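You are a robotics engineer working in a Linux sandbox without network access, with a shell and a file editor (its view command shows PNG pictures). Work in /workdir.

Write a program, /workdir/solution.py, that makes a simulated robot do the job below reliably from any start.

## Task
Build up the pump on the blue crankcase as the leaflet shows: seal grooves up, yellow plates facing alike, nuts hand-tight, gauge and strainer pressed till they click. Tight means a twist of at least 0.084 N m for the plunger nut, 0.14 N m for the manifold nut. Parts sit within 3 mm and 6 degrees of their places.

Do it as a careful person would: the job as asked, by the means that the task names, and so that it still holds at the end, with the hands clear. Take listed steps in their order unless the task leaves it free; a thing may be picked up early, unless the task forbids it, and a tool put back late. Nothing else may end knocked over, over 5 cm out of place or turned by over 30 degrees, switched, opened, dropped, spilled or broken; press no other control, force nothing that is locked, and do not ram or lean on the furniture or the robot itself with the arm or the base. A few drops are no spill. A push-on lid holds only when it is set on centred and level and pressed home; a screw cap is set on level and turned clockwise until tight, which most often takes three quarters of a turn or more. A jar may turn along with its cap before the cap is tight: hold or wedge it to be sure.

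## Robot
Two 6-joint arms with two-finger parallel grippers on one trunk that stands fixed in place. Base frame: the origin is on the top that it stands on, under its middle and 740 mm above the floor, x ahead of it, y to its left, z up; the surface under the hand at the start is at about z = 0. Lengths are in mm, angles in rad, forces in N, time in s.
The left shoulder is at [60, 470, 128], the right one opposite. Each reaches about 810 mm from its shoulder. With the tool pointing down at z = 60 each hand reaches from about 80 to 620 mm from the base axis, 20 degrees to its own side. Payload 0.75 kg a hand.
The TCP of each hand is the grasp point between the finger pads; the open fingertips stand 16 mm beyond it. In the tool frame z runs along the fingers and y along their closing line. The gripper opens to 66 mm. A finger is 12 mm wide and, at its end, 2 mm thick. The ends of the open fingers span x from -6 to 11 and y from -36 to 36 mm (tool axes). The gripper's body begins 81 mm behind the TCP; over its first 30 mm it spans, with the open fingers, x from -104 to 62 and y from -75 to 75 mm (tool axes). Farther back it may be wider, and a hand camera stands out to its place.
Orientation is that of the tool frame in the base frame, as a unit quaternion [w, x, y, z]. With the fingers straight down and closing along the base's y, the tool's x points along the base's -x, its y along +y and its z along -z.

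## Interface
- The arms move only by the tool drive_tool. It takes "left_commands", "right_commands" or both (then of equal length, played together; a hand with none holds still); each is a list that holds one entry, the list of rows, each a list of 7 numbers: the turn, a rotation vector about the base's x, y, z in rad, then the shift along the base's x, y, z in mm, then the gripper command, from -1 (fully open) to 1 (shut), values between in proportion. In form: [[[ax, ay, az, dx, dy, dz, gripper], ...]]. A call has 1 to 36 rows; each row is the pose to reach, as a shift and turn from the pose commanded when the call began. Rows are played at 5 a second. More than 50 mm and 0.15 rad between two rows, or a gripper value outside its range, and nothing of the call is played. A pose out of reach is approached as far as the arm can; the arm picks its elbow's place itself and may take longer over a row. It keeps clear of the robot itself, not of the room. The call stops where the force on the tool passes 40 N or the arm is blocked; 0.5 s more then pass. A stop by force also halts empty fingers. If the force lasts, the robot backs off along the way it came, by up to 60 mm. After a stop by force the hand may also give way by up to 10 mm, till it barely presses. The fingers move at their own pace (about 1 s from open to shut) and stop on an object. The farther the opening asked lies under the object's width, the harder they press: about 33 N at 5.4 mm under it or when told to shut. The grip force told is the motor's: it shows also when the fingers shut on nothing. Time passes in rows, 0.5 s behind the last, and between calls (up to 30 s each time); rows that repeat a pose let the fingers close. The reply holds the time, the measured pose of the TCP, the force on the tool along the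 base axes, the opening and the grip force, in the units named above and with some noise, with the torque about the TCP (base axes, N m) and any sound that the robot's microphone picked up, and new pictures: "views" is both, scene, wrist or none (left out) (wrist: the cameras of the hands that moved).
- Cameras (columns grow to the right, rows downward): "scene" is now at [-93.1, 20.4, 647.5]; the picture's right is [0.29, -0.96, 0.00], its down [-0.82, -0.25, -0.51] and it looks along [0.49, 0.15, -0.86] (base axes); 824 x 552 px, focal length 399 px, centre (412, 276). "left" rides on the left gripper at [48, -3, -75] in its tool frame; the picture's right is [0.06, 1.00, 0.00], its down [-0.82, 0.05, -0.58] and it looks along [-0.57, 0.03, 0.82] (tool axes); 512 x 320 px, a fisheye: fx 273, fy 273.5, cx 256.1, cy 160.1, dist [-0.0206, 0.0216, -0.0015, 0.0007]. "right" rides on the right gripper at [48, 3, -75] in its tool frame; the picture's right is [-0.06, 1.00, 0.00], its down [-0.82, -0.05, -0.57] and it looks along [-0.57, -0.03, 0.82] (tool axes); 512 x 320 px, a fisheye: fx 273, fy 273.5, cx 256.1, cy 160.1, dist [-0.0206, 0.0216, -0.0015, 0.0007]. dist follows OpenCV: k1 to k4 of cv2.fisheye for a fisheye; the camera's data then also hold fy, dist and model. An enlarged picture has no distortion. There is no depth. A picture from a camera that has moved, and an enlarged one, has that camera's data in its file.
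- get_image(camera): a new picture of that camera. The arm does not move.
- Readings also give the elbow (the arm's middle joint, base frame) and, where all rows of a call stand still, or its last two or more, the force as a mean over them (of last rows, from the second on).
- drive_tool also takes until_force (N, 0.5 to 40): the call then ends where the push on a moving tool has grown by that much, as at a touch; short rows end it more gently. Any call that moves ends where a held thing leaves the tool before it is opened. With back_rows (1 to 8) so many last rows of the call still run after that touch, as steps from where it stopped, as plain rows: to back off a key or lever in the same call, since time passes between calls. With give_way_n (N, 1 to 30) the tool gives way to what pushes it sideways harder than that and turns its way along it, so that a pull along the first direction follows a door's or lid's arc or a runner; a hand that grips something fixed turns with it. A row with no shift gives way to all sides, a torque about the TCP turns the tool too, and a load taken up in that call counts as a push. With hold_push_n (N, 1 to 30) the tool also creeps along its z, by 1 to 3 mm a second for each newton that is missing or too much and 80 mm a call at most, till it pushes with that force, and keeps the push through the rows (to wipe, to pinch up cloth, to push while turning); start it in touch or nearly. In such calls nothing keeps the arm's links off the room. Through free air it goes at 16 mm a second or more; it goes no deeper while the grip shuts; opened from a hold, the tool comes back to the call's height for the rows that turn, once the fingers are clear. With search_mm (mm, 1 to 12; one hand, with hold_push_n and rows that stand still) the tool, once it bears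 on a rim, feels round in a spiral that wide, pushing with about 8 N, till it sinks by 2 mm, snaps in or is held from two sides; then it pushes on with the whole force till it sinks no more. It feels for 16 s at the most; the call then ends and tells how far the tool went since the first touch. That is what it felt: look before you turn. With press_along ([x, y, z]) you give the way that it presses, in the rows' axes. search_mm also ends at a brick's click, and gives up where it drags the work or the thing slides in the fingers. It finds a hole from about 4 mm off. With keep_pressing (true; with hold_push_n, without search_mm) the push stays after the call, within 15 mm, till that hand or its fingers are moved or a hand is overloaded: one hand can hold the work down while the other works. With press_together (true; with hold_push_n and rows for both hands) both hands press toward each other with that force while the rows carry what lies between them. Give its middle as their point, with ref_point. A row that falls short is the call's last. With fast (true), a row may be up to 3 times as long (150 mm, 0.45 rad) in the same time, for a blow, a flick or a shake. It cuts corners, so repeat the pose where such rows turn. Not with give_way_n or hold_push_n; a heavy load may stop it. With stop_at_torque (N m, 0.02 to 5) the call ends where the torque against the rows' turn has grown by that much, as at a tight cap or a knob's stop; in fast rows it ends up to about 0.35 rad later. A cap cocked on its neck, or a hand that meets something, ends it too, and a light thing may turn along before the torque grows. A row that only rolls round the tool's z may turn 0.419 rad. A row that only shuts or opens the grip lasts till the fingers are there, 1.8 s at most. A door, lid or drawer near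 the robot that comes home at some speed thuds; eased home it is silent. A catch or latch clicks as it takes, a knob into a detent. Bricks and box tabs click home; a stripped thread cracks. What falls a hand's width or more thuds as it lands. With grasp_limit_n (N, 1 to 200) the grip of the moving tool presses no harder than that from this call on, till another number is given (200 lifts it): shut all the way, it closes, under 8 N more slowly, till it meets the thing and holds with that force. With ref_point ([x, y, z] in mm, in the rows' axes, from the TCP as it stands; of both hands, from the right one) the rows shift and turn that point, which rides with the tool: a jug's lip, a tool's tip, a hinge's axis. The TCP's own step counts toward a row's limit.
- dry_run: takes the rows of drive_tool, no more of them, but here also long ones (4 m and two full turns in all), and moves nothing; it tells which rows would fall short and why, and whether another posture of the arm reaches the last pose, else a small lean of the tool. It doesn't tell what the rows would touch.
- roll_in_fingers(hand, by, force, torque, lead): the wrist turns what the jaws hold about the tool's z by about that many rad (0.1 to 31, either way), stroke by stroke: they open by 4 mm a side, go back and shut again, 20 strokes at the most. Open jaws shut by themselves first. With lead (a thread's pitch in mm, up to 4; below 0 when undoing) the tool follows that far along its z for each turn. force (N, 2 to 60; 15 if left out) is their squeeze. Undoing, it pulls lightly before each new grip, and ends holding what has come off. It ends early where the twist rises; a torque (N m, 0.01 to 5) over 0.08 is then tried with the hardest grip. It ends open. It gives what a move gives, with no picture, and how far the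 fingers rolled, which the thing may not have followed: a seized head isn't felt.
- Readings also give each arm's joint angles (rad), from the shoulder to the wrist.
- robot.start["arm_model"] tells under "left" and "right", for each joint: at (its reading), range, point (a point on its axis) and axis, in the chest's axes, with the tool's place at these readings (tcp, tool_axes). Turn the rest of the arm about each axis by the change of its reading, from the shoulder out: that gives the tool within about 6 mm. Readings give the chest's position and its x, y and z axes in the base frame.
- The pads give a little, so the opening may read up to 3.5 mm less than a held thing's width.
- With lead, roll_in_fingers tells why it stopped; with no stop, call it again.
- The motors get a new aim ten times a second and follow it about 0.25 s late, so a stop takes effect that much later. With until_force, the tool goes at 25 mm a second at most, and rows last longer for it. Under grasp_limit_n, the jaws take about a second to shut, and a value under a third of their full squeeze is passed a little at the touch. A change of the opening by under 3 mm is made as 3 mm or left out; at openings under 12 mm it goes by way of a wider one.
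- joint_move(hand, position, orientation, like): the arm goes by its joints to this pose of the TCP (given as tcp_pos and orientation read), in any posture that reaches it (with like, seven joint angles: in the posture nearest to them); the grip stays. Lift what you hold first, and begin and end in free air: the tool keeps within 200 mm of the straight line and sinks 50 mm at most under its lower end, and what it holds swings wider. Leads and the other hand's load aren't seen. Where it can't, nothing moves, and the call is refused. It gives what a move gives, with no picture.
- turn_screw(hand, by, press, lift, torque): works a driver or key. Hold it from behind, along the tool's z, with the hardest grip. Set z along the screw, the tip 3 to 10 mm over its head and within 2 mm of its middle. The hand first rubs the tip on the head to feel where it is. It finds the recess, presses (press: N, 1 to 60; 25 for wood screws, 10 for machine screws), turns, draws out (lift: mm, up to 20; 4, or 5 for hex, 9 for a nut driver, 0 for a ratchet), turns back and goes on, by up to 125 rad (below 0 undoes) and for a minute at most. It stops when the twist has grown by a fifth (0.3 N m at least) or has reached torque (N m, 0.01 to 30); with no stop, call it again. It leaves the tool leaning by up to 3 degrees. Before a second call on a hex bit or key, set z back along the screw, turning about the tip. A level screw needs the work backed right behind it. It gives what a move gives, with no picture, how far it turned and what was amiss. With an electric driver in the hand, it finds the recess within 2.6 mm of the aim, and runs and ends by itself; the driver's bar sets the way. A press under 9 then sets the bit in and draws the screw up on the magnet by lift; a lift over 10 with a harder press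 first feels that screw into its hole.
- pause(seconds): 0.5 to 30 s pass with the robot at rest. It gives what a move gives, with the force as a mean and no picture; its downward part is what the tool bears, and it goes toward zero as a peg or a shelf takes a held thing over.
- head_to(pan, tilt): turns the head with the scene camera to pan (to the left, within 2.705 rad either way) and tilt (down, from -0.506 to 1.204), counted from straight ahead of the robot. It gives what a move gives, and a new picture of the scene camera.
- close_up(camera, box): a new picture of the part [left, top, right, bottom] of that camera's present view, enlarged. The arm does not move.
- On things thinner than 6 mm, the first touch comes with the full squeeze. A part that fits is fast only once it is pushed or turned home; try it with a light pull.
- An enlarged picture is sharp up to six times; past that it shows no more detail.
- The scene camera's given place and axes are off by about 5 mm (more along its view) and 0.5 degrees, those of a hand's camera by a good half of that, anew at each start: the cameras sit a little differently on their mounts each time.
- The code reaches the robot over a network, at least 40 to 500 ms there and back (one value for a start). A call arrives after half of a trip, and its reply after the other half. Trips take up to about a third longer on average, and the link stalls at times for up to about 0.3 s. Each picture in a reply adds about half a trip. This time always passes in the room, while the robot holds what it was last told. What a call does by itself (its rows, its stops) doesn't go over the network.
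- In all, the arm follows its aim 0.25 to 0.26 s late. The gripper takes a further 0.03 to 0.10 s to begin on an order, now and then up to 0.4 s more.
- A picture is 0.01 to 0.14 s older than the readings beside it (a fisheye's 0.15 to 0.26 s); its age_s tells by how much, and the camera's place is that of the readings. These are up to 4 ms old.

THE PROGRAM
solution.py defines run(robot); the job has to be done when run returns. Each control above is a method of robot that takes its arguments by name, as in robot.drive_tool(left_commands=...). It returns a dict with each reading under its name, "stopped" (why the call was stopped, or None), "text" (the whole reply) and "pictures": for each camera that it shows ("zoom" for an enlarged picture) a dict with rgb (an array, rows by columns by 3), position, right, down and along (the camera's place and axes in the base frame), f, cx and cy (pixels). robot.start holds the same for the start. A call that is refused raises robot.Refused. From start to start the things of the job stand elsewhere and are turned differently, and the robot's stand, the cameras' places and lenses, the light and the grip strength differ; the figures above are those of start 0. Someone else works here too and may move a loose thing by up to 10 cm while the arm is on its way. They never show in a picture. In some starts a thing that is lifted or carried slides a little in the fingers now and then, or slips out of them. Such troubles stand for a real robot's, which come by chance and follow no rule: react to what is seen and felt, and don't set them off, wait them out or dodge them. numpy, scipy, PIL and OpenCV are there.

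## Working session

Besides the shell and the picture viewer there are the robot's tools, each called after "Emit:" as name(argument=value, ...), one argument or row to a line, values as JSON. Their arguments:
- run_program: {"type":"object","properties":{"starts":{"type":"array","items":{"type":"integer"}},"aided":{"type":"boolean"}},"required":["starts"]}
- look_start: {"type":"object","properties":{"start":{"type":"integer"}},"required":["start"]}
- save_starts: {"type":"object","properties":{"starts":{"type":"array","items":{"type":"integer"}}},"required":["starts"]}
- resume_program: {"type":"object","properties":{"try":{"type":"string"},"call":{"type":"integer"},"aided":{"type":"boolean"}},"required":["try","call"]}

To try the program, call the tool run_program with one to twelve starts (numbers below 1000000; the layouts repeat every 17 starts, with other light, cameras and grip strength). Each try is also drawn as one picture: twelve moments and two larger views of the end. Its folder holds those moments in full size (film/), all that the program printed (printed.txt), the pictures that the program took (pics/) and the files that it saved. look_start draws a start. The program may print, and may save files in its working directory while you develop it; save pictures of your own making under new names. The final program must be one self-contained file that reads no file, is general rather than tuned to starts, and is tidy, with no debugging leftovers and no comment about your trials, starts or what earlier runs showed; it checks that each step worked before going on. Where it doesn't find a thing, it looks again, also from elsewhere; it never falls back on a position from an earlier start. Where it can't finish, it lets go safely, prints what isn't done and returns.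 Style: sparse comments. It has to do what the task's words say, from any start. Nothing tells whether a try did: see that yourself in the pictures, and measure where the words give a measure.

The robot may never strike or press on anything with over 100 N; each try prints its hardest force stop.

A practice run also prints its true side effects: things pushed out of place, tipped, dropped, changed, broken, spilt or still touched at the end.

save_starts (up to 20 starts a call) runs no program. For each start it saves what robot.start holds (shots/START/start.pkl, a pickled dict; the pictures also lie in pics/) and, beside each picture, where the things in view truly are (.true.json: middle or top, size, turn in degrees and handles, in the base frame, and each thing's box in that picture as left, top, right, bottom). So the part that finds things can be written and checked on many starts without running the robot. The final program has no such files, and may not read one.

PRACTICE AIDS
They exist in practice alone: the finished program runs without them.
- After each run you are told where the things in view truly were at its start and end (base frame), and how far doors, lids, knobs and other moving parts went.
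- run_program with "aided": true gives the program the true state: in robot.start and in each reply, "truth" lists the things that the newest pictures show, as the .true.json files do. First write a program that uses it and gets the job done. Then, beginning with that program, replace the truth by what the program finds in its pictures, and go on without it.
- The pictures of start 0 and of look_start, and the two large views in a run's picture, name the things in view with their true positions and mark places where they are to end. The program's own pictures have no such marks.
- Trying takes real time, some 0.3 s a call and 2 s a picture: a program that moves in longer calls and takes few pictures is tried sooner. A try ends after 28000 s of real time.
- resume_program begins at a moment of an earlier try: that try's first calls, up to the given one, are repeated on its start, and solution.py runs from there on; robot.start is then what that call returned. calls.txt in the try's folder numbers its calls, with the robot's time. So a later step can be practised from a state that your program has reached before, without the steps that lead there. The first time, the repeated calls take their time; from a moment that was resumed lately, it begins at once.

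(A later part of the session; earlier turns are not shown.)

```bash
cd /workdir; cat dev/p4_bench.py dev/p4b_spot.py
```

```text
# ---------------------------------------------------------------- the bench

def robot_shape():
    shape = Shape().post(56, 0, 66)
    for x in (0, -20, -40, -60, -80):
        shape.post(32, 0, 400, (x, 0))
    for y in (-470, 470):
        shape.post(112, 0, 24, (60, y)).post(72, 0, 170, (60, y)).block((-150, y - 55, 0), (0, y + 55, 80))
    return shape


class Relief:
    """The height of what stands on each cell of the table."""
    LOW, SIZE, CELL, LAYER, CEILING = vec(-160, -800), (470, 800), 2.0, 4.0, 244.0

    def __init__(self, heights):
        self.heights, self.distances = heights, {}

    @classmethod
    def cells(cls, points):
        return np.round((points[..., :2] - cls.LOW) / cls.CELL).astype(np.int32)

    def plus(self, things):
        """With these shapes, each at its pose, standing on it too."""
        heights = self.heights.copy()
        for corners in sorted((c for shape, pose in things for c in solids(shape, pose)), key=lambda c: c[:, 2].max()):
            cv2.fillConvexPoly(heights, cv2.convexHull(self.cells(corners)), float(corners[:, 2].max()))
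        return Relief(np.maximum(heights, self.heights))

    def clearance(self, points):
        """The least level distance from these points to anything that stands higher than they are."""
        if points[:, 2].min() < 0:
            return -100.0
        columns, rows = np.clip(self.cells(points), 0, np.array(self.SIZE) - 1).T
        layers = np.clip(points[:, 2] / self.LAYER, 0, self.CEILING / self.LAYER).astype(int)
        least = np.inf
        for layer in np.unique(layers):
            if layer not in self.distances:
                free = (self.heights <= layer * self.LAYER).astype(np.uint8)
                level = cv2.distanceTransform(free, cv2.DIST_L2, 5) - cv2.distanceTransform(1 - free, cv2.DIST_L2, 3)
                self.distances[layer] = np.clip(level * self.CELL - 1, -100, 100).astype(np.int8)
            chosen = layers == layer
            least = min(least, self.distances[layer][rows[chosen], columns[chosen]].min())
        return float(least)

    def room(self, arm, T, width, headroom=0.0, load=None, floor=0.0):
        """The clearance of the hand, the forearm and the load at this pose; the fingers may come down to floor."""
        fingers = finger_points(width) if load is None else np.vstack([finger_points(width), load])
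        q = arm.joints(T)
        back = -rot_z(arm.sign * q[0]) @ rot_y(q[1] + q[2])[:, 2]
        forearm = carry(T, (0, 0, -HAND)) + np.arange(0, 150, 15)[:, None] * back - 35 * UP
        fingers = np.maximum(carry(T, fingers) - headroom * UP, (-np.inf, -np.inf, floor + self.LAYER if floor else 0))
        return self.clearance(np.vstack([fingers, np.vstack([carry(T, HAND_POINTS) - 6 * UP, forearm]) - headroom * UP]))


def lean_back(heights, first):
    """From this column on, what hides a long stretch of the table is a leaflet, and leans back."""
    depth = np.zeros_like(heights)
    for column in range(first, heights.shape[1]):
        depth[:, column] = (depth[:, column - 1] + Relief.CELL) * (heights[:, column] > 0)
    stretch = depth.copy()
    for column in range(heights.shape[1] - 2, first - 1, -1):
        stretch[:, column] = np.maximum(depth[:, column], stretch[:, column + 1] * (depth[:, column] > 0))
    return np.where(stretch > 120, np.minimum(heights, 4 + 1.8 * depth), heights)


def plate_first(view, pose):
    """The crankcase's pose, turned round if the side that should bear the yellow plate is plain blue."""
    plate = carry(pose, [(-42, y, z) for y in range(-18, 19, 3) for z in (34, 38, 42)])
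    yellow = pick_up(view.tints(), view.project(plate))[:, 1]
    return pose @ frame(R=rot_z(np.pi)) if np.mean(yellow > 0.05) < 0.1 and np.mean(yellow < -0.3) > 0.2 else pose


class Bench:
    """What the head camera knows of the table, in a frame in which the crankcase stands level at z = 0."""

    def __init__(self, link):
        self.link = link
        self.correction = np.eye(4)
        self.wide = self.pump = None

    def overview(self):
        picture = self.link.ask("get_image", camera="scene")["pictures"]["scene"]
        self.wide = View(picture, self.correction @ picture_pose(picture))
        return self.wide

    def zoom(self, point, scale):
        """An enlarged head picture round the point, with about this many pixels to the mm."""
        size = vec(*self.wide.rgb.shape[1::-1])
        half = size / 2 * np.clip(self.wide.f / (scale * norm(point - self.wide.eye)), 1 / 6, 1)
        middle = np.clip(self.wide.project(point), half, size - half)
        box = [int(v) for v in np.r_[middle - half, middle + half]]
        picture = self.link.ask("close_up", camera="scene", box=box)["pictures"]["zoom"]
        return View(picture, self.correction @ picture_pose(picture))

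    def find_crankcase(self):
        for pan in (0.12, 0.6, -0.4):
            self.link.call("head_to", pan=pan, tilt=1.0)
            view, shape = self.overview(), crankcase_shape()
            blue = view.from_above(blueness(view.image), (100, -500), (110, 250), 40, 4) > 0.02
            blue = cv2.blur(blue.astype(np.float32), (12, 40))
            row, column = np.unravel_index(blue.argmax(), blue.shape)
            guess = vec(130 + 4 * column, -500 + 4 * row, 0)
            view, spread = self.zoom(guess + 60 * UP, 2.2), (8, 8, 5, 0.007, 0.007, 0.1)
            for yaws in (np.arange(-0.2, 0.21, 0.1), np.arange(-1.6, 1.6, 0.08)):
                fits = [view.fit(shape, view.search(shape, frame(guess, rot_z(yaw)), 60), spread, reaches=(12, 8, 5, 3, 2))
                        for yaw in yaws]
                best = max(fits, key=lambda fit: fit.count)
                if best.share > 0.55:
                    return self.level(view, plate_first(view, best.pose))
        raise Trouble("the crankcase was not found")

    def level(self, view, pose):
        self.correction = frame(view.eye, turn_onto(pose[:3, 2], UP)) @ frame(-view.eye)
        self.correction = shifted(self.correction, -UP * (self.correction @ pose)[2, 3])
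        self.pump = self.correction @ pose
        self.overview()

    def map_strangers(self, things):
        """A relief of all but these things and their shadows: each cell as high as the head camera's outlines allow."""
        view = self.overview()
        table = np.zeros_like(view.open)
        corners = carry(self.pump, [(x, y, 0) for x in (-220, 200) for y in (-280, 280)])
        cv2.fillConvexPoly(table, cv2.convexHull(view.project(corners).astype(np.int32)), 1)
        taken = np.uint8(unlike_wood(view.tints(table)))
        _, labels, boxes, _ = cv2.connectedComponentsWithStats(1 - cv2.morphologyEx(taken, cv2.MORPH_CLOSE, np.ones((3, 3))))
        taken = ((labels == 0) | (boxes[labels, 4] < 60)).astype(np.uint8)
        for shape, pose in things:
            for corners in solids(shape, pose):
                view.cover(corners, margin=2)
        taken *= view.open > 0
        standing, heights = 1, 0
        for z in np.arange(0, Relief.CEILING - 4, 4.0):
            standing = standing & view.from_above(taken, Relief.LOW, Relief.SIZE, z, Relief.CELL)
            heights = heights + np.float32(4) * standing
        known = cv2.dilate(Relief(0 * heights).plus(things).heights, cv2.getStructuringElement(cv2.MORPH_ELLIPSE, (11, 11)))
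        return Relief(lean_back(heights, Relief.cells(self.pump[:3, 3])[0] + 50) * (known == 0))


# ---------------------------------------------------------------- finding parts

LYING = rot_y(np.pi / 2)
LEAST_TINGE = dict(black=0.25, white=0.2, brass=0.5, green=0.4, steel=0.33, blue=0.35)


def colour_mask(tints, colour):
    red, yellow, bright = np.moveaxis(tints, -1, 0)
    if colour == "green":
        return (red < -0.2) & (yellow > -0.33)
    if colour == "black":
        return (bright < -0.36) & (red > -0.22) & (red < 0.03) & (yellow < 0) & (yellow > -0.4)
    if colour == "white":
        return (yellow < -0.075) & (yellow > -0.33) & (bright > -0.12)
    if colour == "steel":
        return (yellow < -0.06) & (yellow > -0.36) & (red > -0.2)
    if colour == "brass":
        return ((yellow > 0.06) & (red < 0.12)) | (bright > 0.2)
    if colour == "blue":
        return (yellow < -0.38) & (red < -0.14)
    return (red > 0.1) & (yellow < 0.06)


def spots(view, mask, z, radius, least):
    """The places at the height z where the mask fills a patch of this radius and leaves its surround free."""
    low, cell = vec(-120, -700), 2.0
    flat = view.from_above(mask * view.open, low, (420, 720), z, cell)
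    sides = [2 * int(half / cell) + 1 for half in (0.88 * radius, radius + 3, radius + 9)]
    patch, inner, outer = (cv2.boxFilter(flat, -1, (side, side), normalize=False) for side in sides)
    merit = cv2.GaussianBlur(patch / sides[0] ** 2 - 1.5 * (outer - inner) / (sides[2] ** 2 - sides[1] ** 2), (0, 0), 1)
    rows, columns = np.nonzero((merit > least) & (merit == cv2.dilate(merit, np.ones((11, 11)))))
    return [np.r_[low + cell * vec(columns[k], rows[k]), z] for k in np.argsort(-merit[rows, columns])]


def colour_match(view, mask, clutter, part):
    """0 where the part's outline is in view, has its colour and is ringed by bare wood; else less."""
    scale = view.f / norm(part.middle - view.eye)
    hulls = [cv2.convexHull(np.clip(view.project(corners), -2000, 3000).astype(np.int32))
             for corners in solids(part.kind.shape, part.pose)]
    low, high = np.vstack(hulls).min((0, 1)) - int(6 * scale), np.vstack(hulls).max((0, 1)) + int(6 * scale)
    outside = np.ones((high - low)[::-1], np.uint8)
    for hull in hulls:
        cv2.fillConvexPoly(outside, hull - low, 0)
    away = cv2.distanceTransform(outside, cv2.DIST_L2, 3) / scale
    seen, mask, clutter = (cv2.warpAffine(layer, np.c_[np.eye(2), -low], outside.shape[::-1]) > 0
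                           for layer in (view.open, mask, clutter))
    body, band = (away == 0) & seen, (away > 2) & (away < 6) & seen
    if not body.any() or not band.any():
        return -1.0
    lack, unseen = LEAST_TINGE[part.kind.colour] - mask[body].mean(), 0.9 - body.sum() / (away == 0).sum()
    return -2 * max(0, lack) - 0.6 * max(0, unseen) - 0.5 * mask[band].mean() - 0.35 * clutter[band].mean()


def lying_poses(kind, spot, count=12):
    centred = frame(UP * kind.width / 2, LYING) @ frame(-UP * kind.height / 2)
    return [frame(spot * (1, 1, 0), rot_z(2 * np.pi * k / count)) @ centred for k in range(count)]


def table_spread(pose):
    up = np.abs(pose[2, :3])
    return np.r_[3 - 2.2 * up, 0.003 + 0.2 * up]


def manifold_guesses(view, tints):
    """For each red spot, the manifold's pose that lays its other port on the bluest place."""
    port, guesses = Shape().ring(9.5, MANIFOLD.height, (0, 21), 16).points, []
    for spot in spots(view, np.float32(colour_mask(tints, "red")), MANIFOLD.height, 12, 0.2):
        poses = [pose @ frame((0, 21, 0)) for pose in spun(frame(spot * (1, 1, 0)), np.arange(0, 2 * np.pi, 0.04))]
        yellow = pick_up(tints, view.project([carry(pose, port) for pose in poses]))[..., 1].mean(1)
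        if yellow.min() < -0.24:
            guesses.append([poses[yellow.argmin()]])
    return guesses


def spot_parts(view, kind, tints, posture, wanted):
    """Parts of this kind that the picture may show at wanted places, each with its merit."""
    mask, clutter, found = np.float32(colour_mask(tints, kind.colour)), np.float32(unlike_wood(tints)), []
    if kind is MANIFOLD:
        guesses = manifold_guesses(view, tints)
    elif posture:
        top, least = kind.height * (0.7 if kind.flats else 0.95), 0.6 * LEAST_TINGE[kind.colour] + 0.2 * (kind.colour == "white")
        guesses = [spun(frame(spot * (1, 1, 0)), (0, 0.35, 0.7) if kind.flats else (0,))
                   for spot in spots(view, mask, top, kind.width / 2, least)]
    else:
        guesses = [lying_poses(kind, spot) for spot in spots(view, mask, 0.7 * kind.width, 0.45 * kind.size, 0.15)]
    for poses in [poses for poses in guesses if wanted(poses[0][:3, 3])][:12]:
        if max(colour_match(view, mask, clutter, Part(kind, pose)) for pose in poses[:3]) < -0.75:
            continue
        fits = [view.fit(kind.shape, view.search(kind.shape, pose, 7, UP), table_spread(pose), reaches=(4, 3, 2))
                for pose in poses]
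        fit = max(fits, key=lambda fit: fit.count)
        found.append(Part(kind, fit.pose, fit.share + colour_match(view, mask, clutter, Part(kind, fit.pose))))
    return found
```

```bash
cd /workdir; cat dev/p5_job.py
```

```text
# ---------------------------------------------------------------- getting about

# Tool yaw from the arm's bearing, pitch and roll of the views that calibrate an arm.
CALIBRATION_VIEWS = ((0, 0.1, 0), (1.5, 0, 0), (2.6, -0.2, 0), (0.7, 0.3, 0.3), (-0.7, 0.3, -0.3), (-1.5, 0, 0),
                     (0, -0.25, 0), (0, 0.5, 0))
FREE_SIGHT = unit(vec(-0.25, 0, 1))   # in the tool's axes, the middle of what the fingers leave of the picture


class Workshop:
    """Moves the arms about the bench, clear of what stands on it."""

    def __init__(self, robot):
        self.link = Link(robot)
        self.arms = self.link.arms
        self.bench = Bench(self.link)
        self.strangers = None
        self.parts, self.filled, self.empty = [], [], list(SEATS)
        self.calibrated, self.parked = set(), set()

    def pump_shape(self):
        shape = crankcase_shape()
        for seat in self.filled:
            shape.join(seat.kind.shape, (0, seat.y, seat.z), edges=seat.kind is MANIFOLD)
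        return shape

    def things(self, without=None):
        origin = np.mean([arm.errors[16:] * (1, 1, 0) for arm in self.arms], axis=0)
        without = without and (without.instead or without)
        loose = [(part.kind.shape, part.pose) for part in self.parts if part is not without]
        return [(robot_shape(), frame(origin)), (self.pump_shape(), self.bench.pump)] + loose

    def relief(self, without=None):
        return self.strangers.plus(self.things(without))

    def remap(self):
        for arm in self.arms:
            self.park(arm)
        self.strangers = self.bench.map_strangers(self.things())

    def route(self, arm, goal, width, load):
        """Up, across and down, at the least height that clears everything."""
        relief, start = self.relief(), arm.tool()
        best, most = None, -np.inf
        for height in np.r_[np.arange(max(start[2, 3], goal[2, 3]), 320, 20), 320]:
            above = [arm.leant(frame((T[0, 3], T[1, 3], height), T[:3, :3]), 0.0) for T in (start, goal)]
            if any(T is None for T in above):
                continue
            spare = np.inf
            for q in [arm.joints(above[0])] + arm.path(*above, 20):
                T = arm.tool(q)
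                from_end = min(norm(T[:2, 3] - end[:2, 3]) for end in (start, goal))
                reachable = np.all(q > JOINT_LOW - 0.02) and np.all(q < JOINT_HIGH + 0.02)
                room = relief.room(arm, T, width, min(14, 3 + from_end / 2), load) if reachable else -100
                spare = min(spare, room - min(15, 2 + from_end / 4))
                if spare < max(most, -14):
                    break
            if spare > most:
                best, most = above, spare
            if spare >= 0:
                break
        if most < 0: say("  tight route", most)  #DBG
        if most < -14:
            raise Trouble("there is no clear way for the arm")
        return [T for T, end in zip(best, (start, goal)) if norm(T[:3, 3] - end[:3, 3]) > 1] + [goal]

    def travel(self, arm, goal, width=None, load=None):
        for other in self.arms:
            if other is not arm:
                self.park(other)
        self.parked.discard(arm)
        arm.move(*self.route(arm, goal, max(arm.width, width or 0), load), rest=2)
        if width is not None and abs(arm.width - width) > 2.5:
            arm.jaws(width)

    def park(self, arm):
        if arm not in self.parked:
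            goal = frame(arm.shoulder + (200, 0, 172), facing(0))
            arm.move(*(self.route(arm, goal, arm.width, None) if self.strangers else [goal]))
            self.parked.add(arm)

    def calibrate(self, arm):
        middle = carry(self.bench.pump, (0, 0, DECK))
        way, good = arm.bearing(middle), 0
        for yaw, pitch, roll in CALIBRATION_VIEWS:
            for lean in np.arange(0, 1.2, 0.1):
                R = turn(-lean * rot_z(way)[:, 1]) @ facing(way + yaw, pitch, roll)
                sight = R @ FREE_SIGHT
                T = frame(middle - 200 * sight - R @ arm.mount[:3, 3], R)
                T = shifted(T, -sight * max(0, (200 if good else 240) - T[2, 3]) / max(0.3, -sight[2]))
                if arm.reaches(T, 0.06):
                    self.travel(arm, T, WIDEST)
                    view = arm.look(middle, 125)
                    arm.learn_mount(view)
                    good += self.sight_pump(arm, view, 50) is not None
                    break
        say("calibrated", arm.name, good, arm.errors[16:], self.link.reply["time"])  #DBG
        if good < 4:
            raise Trouble(f"the {arm.name} hand's camera did not find the crankcase")
        self.calibrated.add(arm)

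    def sight_pump(self, arm, view, radius, learn=True):
        """Finds the pump in a hand's picture, learns from it, and tells where it stands for that arm."""
        view.pose, view.tool = arm.camera(view.q), arm.tool(view.q)
        arm.mask_fingers(view)
        turns = (0, 0.04, -0.04, 0.08, -0.08, 0.12, -0.12)
        fit = view.locate(self.pump_shape(), self.bench.pump, radius, (10, 10, 10, 0.1, 0.1, 0.1), turns, 0.8)
        keep("pump", view, fit=fit.pose, share=fit.share, arm=arm.name, width=arm.width, filled=[SEATS.index(s) for s in self.filled])  #DBG
        if radius < 20: say("  pump", nudge_of(inv(self.bench.pump) @ fit.pose) * (1, 1, 1, 57, 57, 57), fit.share, fit.count)  #DBG
        if fit.share < 0.7 or fit.count < 30:
            return None
        seen = inv(view.pose) @ fit.pose
        if learn:
            arm.learn(lambda errors: inv(arm.camera(view.q, errors)) @ self.bench.pump, seen, fit.information,
                      (0.3, 0.3, 0.3, 0.003, 0.003, 0.003))
        return arm.camera(view.q) @ seen


# ---------------------------------------------------------------- searching

LIKELY, SURE = 0.5, 0.62   # merits of a find


def crowds(part, other):
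    x, y, _ = carry(inv(other.pose), part.middle)
    return (abs(x) < 26 and abs(y) < 92) if other.kind is MANIFOLD else norm((part.middle - other.middle)[:2]) < 19


class Finder(Workshop):
    """Keeps the list of loose parts."""

    def lacking(self, kind, merit=SURE):
        return sum(seat.kind is kind for seat in self.empty) - sum(part.kind is kind and part.merit > merit for part in self.parts)

    def in_area(self, point):
        return -60 < point[0] < 640 and abs(point[1] - self.bench.pump[1, 3]) < 500

    def note(self, view, kinds, tumbled):
        """Adds what the picture shows of these kinds, and keeps the likeliest parts."""
        for corners in solids(self.pump_shape(), self.bench.pump):
            view.cover(corners, 1)
        tints, found = view.tints(), self.parts
        for kind in kinds:
            usual = int(kind is not STRAINER)
            for posture in (usual, 1 - usual)[:1 + (tumbled and kind is not MANIFOLD)]:
                for part in spot_parts(view, kind, tints, posture, self.in_area):
                    part.merit -= 0.08 * (posture != usual)
                    found.append(part)
        self.parts = []
        for part in sorted(found, key=lambda part: (part.kind is not MANIFOLD, -part.merit)):
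            if part.merit > LIKELY and self.lacking(part.kind, 0) > 0 and not any(crowds(part, other) for other in self.parts):
                self.parts.append(part)
        keep("note", view, parts=[(p.kind.name, p.pose, p.merit) for p in self.parts])  #DBG

    def scan(self, kinds, near, tumbled=False):
        """Looks the table over with the head's camera, till no part of these kinds lacks."""
        tiles = [vec(x, self.bench.pump[1, 3] + y, 0) for x in (90, 270, 480) for y in (-310, 0, 310)]
        for tile in sorted(tiles, key=lambda tile: norm(tile - near)):
            kinds = [kind for kind in kinds if self.lacking(kind) > 0]
            if kinds:
                self.note(self.bench.zoom(tile, 1.9), kinds, tumbled)

    def hiding_places(self):
        """Spots behind the tall things, as the head sees them."""
        tall = [part.middle for part in self.parts if part.kind.height > 40]
        places = [spot + 45 * unit((spot - self.bench.wide.eye) * (1, 1, 0)) for spot in tall]
        return [place * (1, 1, 0) for place in [self.bench.pump[:3, 3] + (95, y, 0) for y in (60, -60)] + places]

    def peek(self, places, kinds, tumbled=False):
        """Looks at these places from above with a hand's camera, till no part of these kinds lacks."""
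        leans = sorted(itertools.product(np.arange(0, 0.9, 0.1), np.arange(-0.6, 0.7, 0.2)),
                       key=lambda lean: lean[0] + 2 * abs(lean[1]))
        for place in places:
            kinds = [kind for kind in kinds if self.lacking(kind) > 0]
            if not kinds:
                return
            arm, relief = min(self.arms, key=lambda arm: norm(arm.shoulder - place)), self.relief()
            for (side, ahead), yaw in itertools.product(leans, (0, 1.5, -1.5)):
                sight = rot_x(side * arm.sign) @ rot_y(-ahead) @ -UP
                R = turn_onto(-UP, sight) @ facing(arm.bearing(place) + yaw, 0.25)
                T = frame(place - 290 * sight - R @ arm.mount[:3, 3], R)
                if arm.reaches(T, 0.05) and relief.room(arm, T, WIDEST, 15) > 12:
                    self.travel(arm, T, WIDEST)
                    view = arm.look(place, 115)
                    arm.mask_fingers(view)
                    self.note(view, kinds, tumbled)
                    break

    def survey(self):
        """Finds the crankcase, learns how the arms truly stand, and finds the parts."""
        if self.bench.pump is None:
            for arm in self.arms:
                self.park(arm)
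            self.bench.find_crankcase()
        self.scan(KINDS, self.bench.pump[:3, 3])
        self.remap()
        for arm in self.arms:
            if arm not in self.calibrated:
                self.calibrate(arm)
        self.peek(self.hiding_places(), KINDS)
        self.remap()
        say("SURVEY", self.bench.pump[:3, 3], yaw_of(self.bench.pump), [(p.kind.name, *p.middle[:2].round().tolist(), round(p.merit, 2)) for p in self.parts], "lacking", [(k.name, self.lacking(k, 0)) for k in KINDS if self.lacking(k, 0)], self.link.reply["time"])  #DBG

    def search(self, kind, near):
        """Looks everywhere for the parts of this kind that lack, however they lie."""
        for arm in self.arms:
            self.park(arm)
        self.scan([kind], near, True)
        places = sorted(self.hiding_places() + [near], key=lambda place: norm(place - near))
        self.peek(places, [kind], True)
        if self.lacking(kind, 0) > 0:
            grid = [vec(x, self.bench.pump[1, 3] + y, 0) for x in (110, 290, 470) for y in range(-360, 361, 180)]
            self.peek(sorted(grid, key=lambda place: norm(place - near)), [kind], True)
        self.remap()
        say("SEARCH", near, [(p.kind.name, *p.middle[:2].round().tolist(), p.posture, round(p.merit, 2)) for p in self.parts if p.kind is kind], "lacking", self.lacking(kind, 0), self.link.reply["time"])  #DBG
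```

```bash
cd /workdir; cat dev/p6_handle.py
```

```text
# ---------------------------------------------------------------- planning a carry

GAP = 5.5          # between each open finger and the part
PAD_MIDDLE = 3.3   # along the tool's x
SPINS = np.arange(24) * np.pi / 12


def lowest_tip(T, width):
    return min(carry(T, finger_corners(width, side, FINGER[:1]))[:, 2].min() for side in (-1, 1))


def top_of(kind, pose):
    return carry(pose, kind.hull)[:, 2].max()


def resting(kind, spot, posture):
    """The poses in which a part can rest on a spot of the table."""
    return spun(frame(spot * (1, 1, 0)), SPINS) if posture else lying_poses(kind, spot, len(SPINS))


class Plan:
    """A carry: the arm, its pose in the part's frame, and the part's poses before and after."""

    def __init__(self, part, arm, grip, lean, source, target, merit):
        self.part, self.kind, self.arm, self.grip, self.lean = part, part.kind, arm, grip, lean
        self.source, self.target, self.merit = source, target, merit
        self.seat = None
        self.held = None   # while the part is held: its pose in the tool's frame
        self.rest = None   # once the part is on its rod or in its hole: its pose
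        self.clicked = False

    @property
    def goal(self):
        return self.target @ inv(self.held)

    @property
    def high(self):
        return self.rest[2, 3] - self.target[2, 3]


class Planner(Finder):
    """Chooses arms, grips and places."""

    def rate(self, arm, T, relief, width, rise, floor=0.0):
        """How good a pose is to work at, coming from rise above it."""
        margin = arm.margin(T) if T[2, 2] < -0.3 else 0
        margin = min(margin, arm.margin(shifted(T, rise * UP)) + 0.03) if margin > 0.05 else 0
        if margin < 0.05:
            return -np.inf
        q, room = arm.joints(T), relief.room(arm, T, width, floor=floor)
        strain = np.maximum(0, vec(1.3 - q[2], abs(q[5]) - 2.2, abs(q[3]) - 1.2, 0.14 - margin)) @ (10, 3, 3, 40)
        return min(room, 6) + 0.2 * np.clip(room, 0, 14) - strain if room > 0 else -np.inf

    def grips(self, part, leans):
        kind, up = part.kind, part.pose[2, :3]
        for lean in leans:
            for spin in (-np.pi / 2, np.pi / 2) if kind is MANIFOLD else (0,):
                hold = kind.hold if part.posture or kind is STRAINER else kind.height / 2
                grip = frame(hold * UP, facing(spin, lean)) @ frame(-vec(PAD_MIDDLE, 0, TIP - 3))
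                if part.posture:
                    grip = shifted(grip, up * max(0, 2.2 - lowest_tip(part.level_pose() @ grip, kind.width)))
                yield grip, lean

    def best_source(self, arm, part, grip, relief, near=None):
        """The best of the poses that the part may be taken to have. A nut turns a little as the fingers close."""
        kind, rated = part.kind, []
        spins = SPINS[:1] if kind is MANIFOLD else SPINS if part.posture else SPINS[::12]
        for spin, pose in zip(spins, spun(part.level_pose(), spins)):
            askew = abs(wrap(spin, np.pi / 3)) * (kind.flats == 6)
            if askew < 0.3:
                T = pose @ grip
                merit = self.rate(arm, T, relief, min(WIDEST, kind.width + 2 * GAP), 45) - 12 * askew
                rated.append((merit - (0 if near is None else 2 * np.abs(arm.joints(T) - near).max()), pose))
        return max(rated, key=lambda pair: pair[0])

    def plan(self, part, targets, leans, rise, floor=0.0):
        """The best way to take the part to one of these poses, or None."""
        relief, best = self.relief(part), None
        for grip, lean in self.grips(part, leans):
            for arm in self.arms:
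                cost = 9 * abs(lean - leans[0]) + 4 * part.failed.count((arm, lean))
                if best and best.merit > 16.5 - cost:
                    continue
                merit, source = self.best_source(arm, part, grip, relief)
                if merit > -np.inf:
                    merits = [self.rate(arm, target @ grip, relief, part.kind.width + 9, rise, floor) for target in targets]
                    merit += max(merits) - cost
                    if merit > (best.merit if best else -np.inf):
                        best = Plan(part, arm, grip, lean, source, targets[np.argmax(merits)], merit)
        return best

    def plan_to_seat(self, part, seat):
        kind = part.kind
        if kind.flats and not part.posture:
            return None
        leans = [lean for lean in (0, 0.2, -0.2, 0.4, -0.4, -0.6, 0.6, -0.8) if abs(lean) <= kind.lean]
        targets = spun(self.bench.pump @ seat.pose, [0] if kind is MANIFOLD else SPINS)
        plan = self.plan(part, targets, leans if part.posture else (-0.9, -0.75, -1.05, -1.2), seat.way + 12, seat.floor)
        if plan:
            plan.seat = seat
        return plan

    def plan_to_table(self, part, seat):
        """A carry to a free spot from which the part can go on to its seat."""
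        kind, relief, tried = part.kind, self.relief(part), []
        posture = int(kind is not STRAINER)
        leans = {(1, 1): (0, 0.2, -0.2, 0.4, -0.4, -0.6, 0.6, 0.8, -0.8),
                 (0, 0): (-1.57, -1.3, -1.0, -1.85)}.get((part.posture, posture), (-0.8, -0.65, -0.95))
        spots = [vec(x, y, 1) for x in range(120, 461, 15) for y in range(-240, 241, 15)]
        for spot in sorted(spots, key=lambda spot: np.hypot(spot[0] - 165, 0.5 * spot[1])):
            if len(tried) == 14 or any(norm(spot - other) < 40 for other in tried) or relief.clearance(spot[None]) < 30:
                continue
            targets = [pose for pose in resting(kind, spot, posture) if relief.clearance(carry(pose, kind.hull) * (1, 1, 0)) > 20]
            tried += [spot] * bool(targets)
            if kind is MANIFOLD or not posture:
                targets = [pose for pose in targets[::2] if self.plan_to_seat(Part(kind, pose, instead=part), seat)]
            elif targets and not self.plan_to_seat(Part(kind, targets[0], instead=part), seat):
                continue
            plan = self.plan(part, targets, leans, 45) if targets else None
            if plan:
                return plan
        return None

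    def choose(self, kind):
        """The next carry of a part of this kind: to a seat if that can be, else to a better spot."""
        parts = sorted((part for part in self.parts if part.kind is kind), key=lambda part: len(part.failed))
        seats, best = [seat for seat in self.empty if seat.kind is kind], None
        for seat, part in itertools.product(seats, parts):
            plan = self.plan_to_seat(part, seat)
            if plan and (best is None or plan.merit > best.merit):
                best = plan
            if best and best.merit > 11:
                break
        for part in parts:
            best = best or self.plan_to_table(part, seats[0])
        if best is None:
            raise Trouble(f"no {kind.name} can be gripped" if parts else f"no {kind.name} was found")
        say("PLAN", kind.name, best.part.middle, "->", best.seat.y if best.seat else best.target[:3, 3], best.arm.name, "lean", best.lean, "merit", best.merit, "t", self.link.reply["time"], clock())  #DBG
        return best


# ---------------------------------------------------------------- handling

# Leeways of a pose: level, in height, in tilt and in yaw.
ROUGH, NEAT, EXACT = vec(1.8, 3, 0.035, 0.05), vec(1.2, 0.8, 0.03, 0.04), vec(0.7, 1.5, 0.022, 0.05)


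class Handler(Planner):
    """Picks parts up and puts them down."""

    def see(self, arm, part, radius):
        """Measures a part on the table with the hand's camera."""
        kind, up = part.kind, np.abs(part.pose[2, :3])
        view = arm.look(part.middle, radius + 0.7 * kind.size)
        arm.mask_fingers(view)
        turns = {0: (0,), 2: (0, 0.04, -0.04), 6: (0, 0.26, -0.26, 0.52)}[kind.flats] if part.posture else (0, 0.1, -0.1, 0.2, -0.2)
        fit = view.locate(kind.shape, part.level_pose(), radius, np.r_[3 - up, 0.003 + 0.2 * up], turns, 0.8, UP)
        keep("see", view, fit=fit.pose, share=fit.share, kind=kind.name, arm=arm.name, width=arm.width)  #DBG
        say("  see", kind.name, fit.pose[:3, 3], "moved", fit.pose[:3, 3] - part.pose[:3, 3], fit.share)  #DBG
        if fit.share < 0.42:
            self.parts.remove(part)
            raise Trouble(f"the {kind.name} is not where it was")
        part.pose = fit.pose

    def holds(self, plan):
        return plan.held is not None and plan.arm.grip > 0.99 and -7 < plan.arm.width - plan.kind.width < 4

    def check_grip(self, plan):
        if not self.holds(plan):
            raise Trouble(f"the {plan.kind.name} is not in the hand")

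    def in_hand(self, plan):
        """Measures how the part sits between the fingers."""
        self.check_grip(plan)
        arm, kind, held = plan.arm, plan.kind, plan.held
        view = arm.look(carry(arm.tool() @ held, UP * kind.height / 2), 8 + 0.6 * kind.size)
        arm.mask_fingers(view)
        shape = kind.shape.squashed(min(1, (arm.width + 0.4) / kind.width)) if kind in (OIL_SEAL, WATER_SEAL) else kind.shape
        across = np.abs(held[1, :3])
        spread = np.r_[2 - 1.5 * across, 0.012 + 0.001 * kind.size * across]
        fit = view.best_fit(shape, [view.tool @ shifted(held, (x, 0, 0)) for x in (0, -1.5, 1.5, -3, 3, -5, 5)], spread)
        keep("held", view, fit=fit.pose, share=fit.share, kind=kind.name, arm=arm.name, width=arm.width, held=held)  #DBG
        say("  held", (inv(view.tool) @ fit.pose)[:3, 3], "change", nudge_of(inv(view.tool @ held) @ fit.pose) * (1, 1, 1, 57, 57, 57), fit.share, arm.width)  #DBG
        if fit.share > 0.35:
            plan.held = inv(view.tool) @ fit.pose

    def above(self, part, T, gap):
        return shifted(T, UP * (top_of(part.kind, part.pose) + gap - lowest_tip(T, part.kind.width)))

    def pick(self, plan):
        """Takes the part off the table."""
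        part, arm, kind = plan.part, plan.arm, plan.kind
        pad = carry(inv(plan.grip), UP * kind.hold)
        self.travel(arm, self.above(part, plan.source @ plan.grip, 25), min(WIDEST, kind.width + 2 * GAP))
        for radius in (22, 6):
            self.see(arm, part, radius)
            merit, plan.source = self.best_source(arm, part, plan.grip, self.relief(part), arm.q)
            if merit == -np.inf:
                raise Trouble(f"there is no room to grip the {kind.name}")
            goal = plan.source @ plan.grip
            hover = self.above(part, goal, 7)
            if norm(arm.miss(goal, pad)[3:]) > 0.15:
                self.travel(arm, hover)
            elif radius > 6:
                arm.move(hover, pace=8, rest=2)
        arm.settle(hover, pad, ROUGH)
        arm.move(shifted(goal, UP), pace=4, rest=1)
        if not arm.settle(goal, pad, NEAT) and norm(arm.miss(goal, pad)[:3]) > 3:
            raise Trouble(f"the fingers do not get round the {kind.name}")
        held = inv(arm.tool()) @ plan.source
        plan.held = shifted(held, (0, -held[1, 3], 0))
        self.parts.remove(part)
        arm.jaws(0, 2 if kind.squeeze > 8 else 4, grasp_limit_n=kind.squeeze)
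        say("  shut", arm.width, arm.reading("gripper_force"), arm.miss(goal, pad)[:3], self.link.reply["time"])  #DBG
        self.check_grip(plan)
        arm.move(self.above(part, goal, 15), pace=8)
        self.check_grip(plan)

    def bring(self, plan, by):
        """Carries the held part till it is this far from its target, and measures how it is held."""
        self.travel(plan.arm, shifted(plan.goal, by), load=carry(plan.held, plan.kind.hull))
        self.in_hand(plan)

    def release(self, plan):
        plan.held = None
        plan.arm.jaws(min(WIDEST, plan.kind.width + 9), 2)

    def rise(self, arm, height):
        """Lifts the fingertips straight up to this height, as far as the arm can."""
        T = arm.tool()
        way = height - lowest_tip(T, arm.width)
        if way > 1:
            arm.move(arm.leant(shifted(T, way * UP), 0.0) if way > 45 else shifted(T, way * UP), pace=8, rest=2, free=False)

    def set_down(self, plan):
        """Puts the held part on the table."""
        part, arm = plan.part, plan.arm
        self.bring(plan, 25 * UP)
        foot = plan.held[:3, 3]
        arm.move(shifted(plan.goal, 5 * UP), pace=5, rest=1)
        arm.settle(shifted(plan.goal, 4 * UP), foot, vec(3, 2, 0.015, 0.05))
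        arm.lower(shifted(plan.goal, -3 * UP), foot, ROUGH)
        self.check_grip(plan)
        part.pose = arm.tool() @ plan.held
        say("  down", part.pose[:3, 3], "target", plan.target[:3, 3])  #DBG
        self.parts.append(part)
        self.release(plan)
        self.rise(arm, top_of(plan.kind, part.pose) + 8)
```

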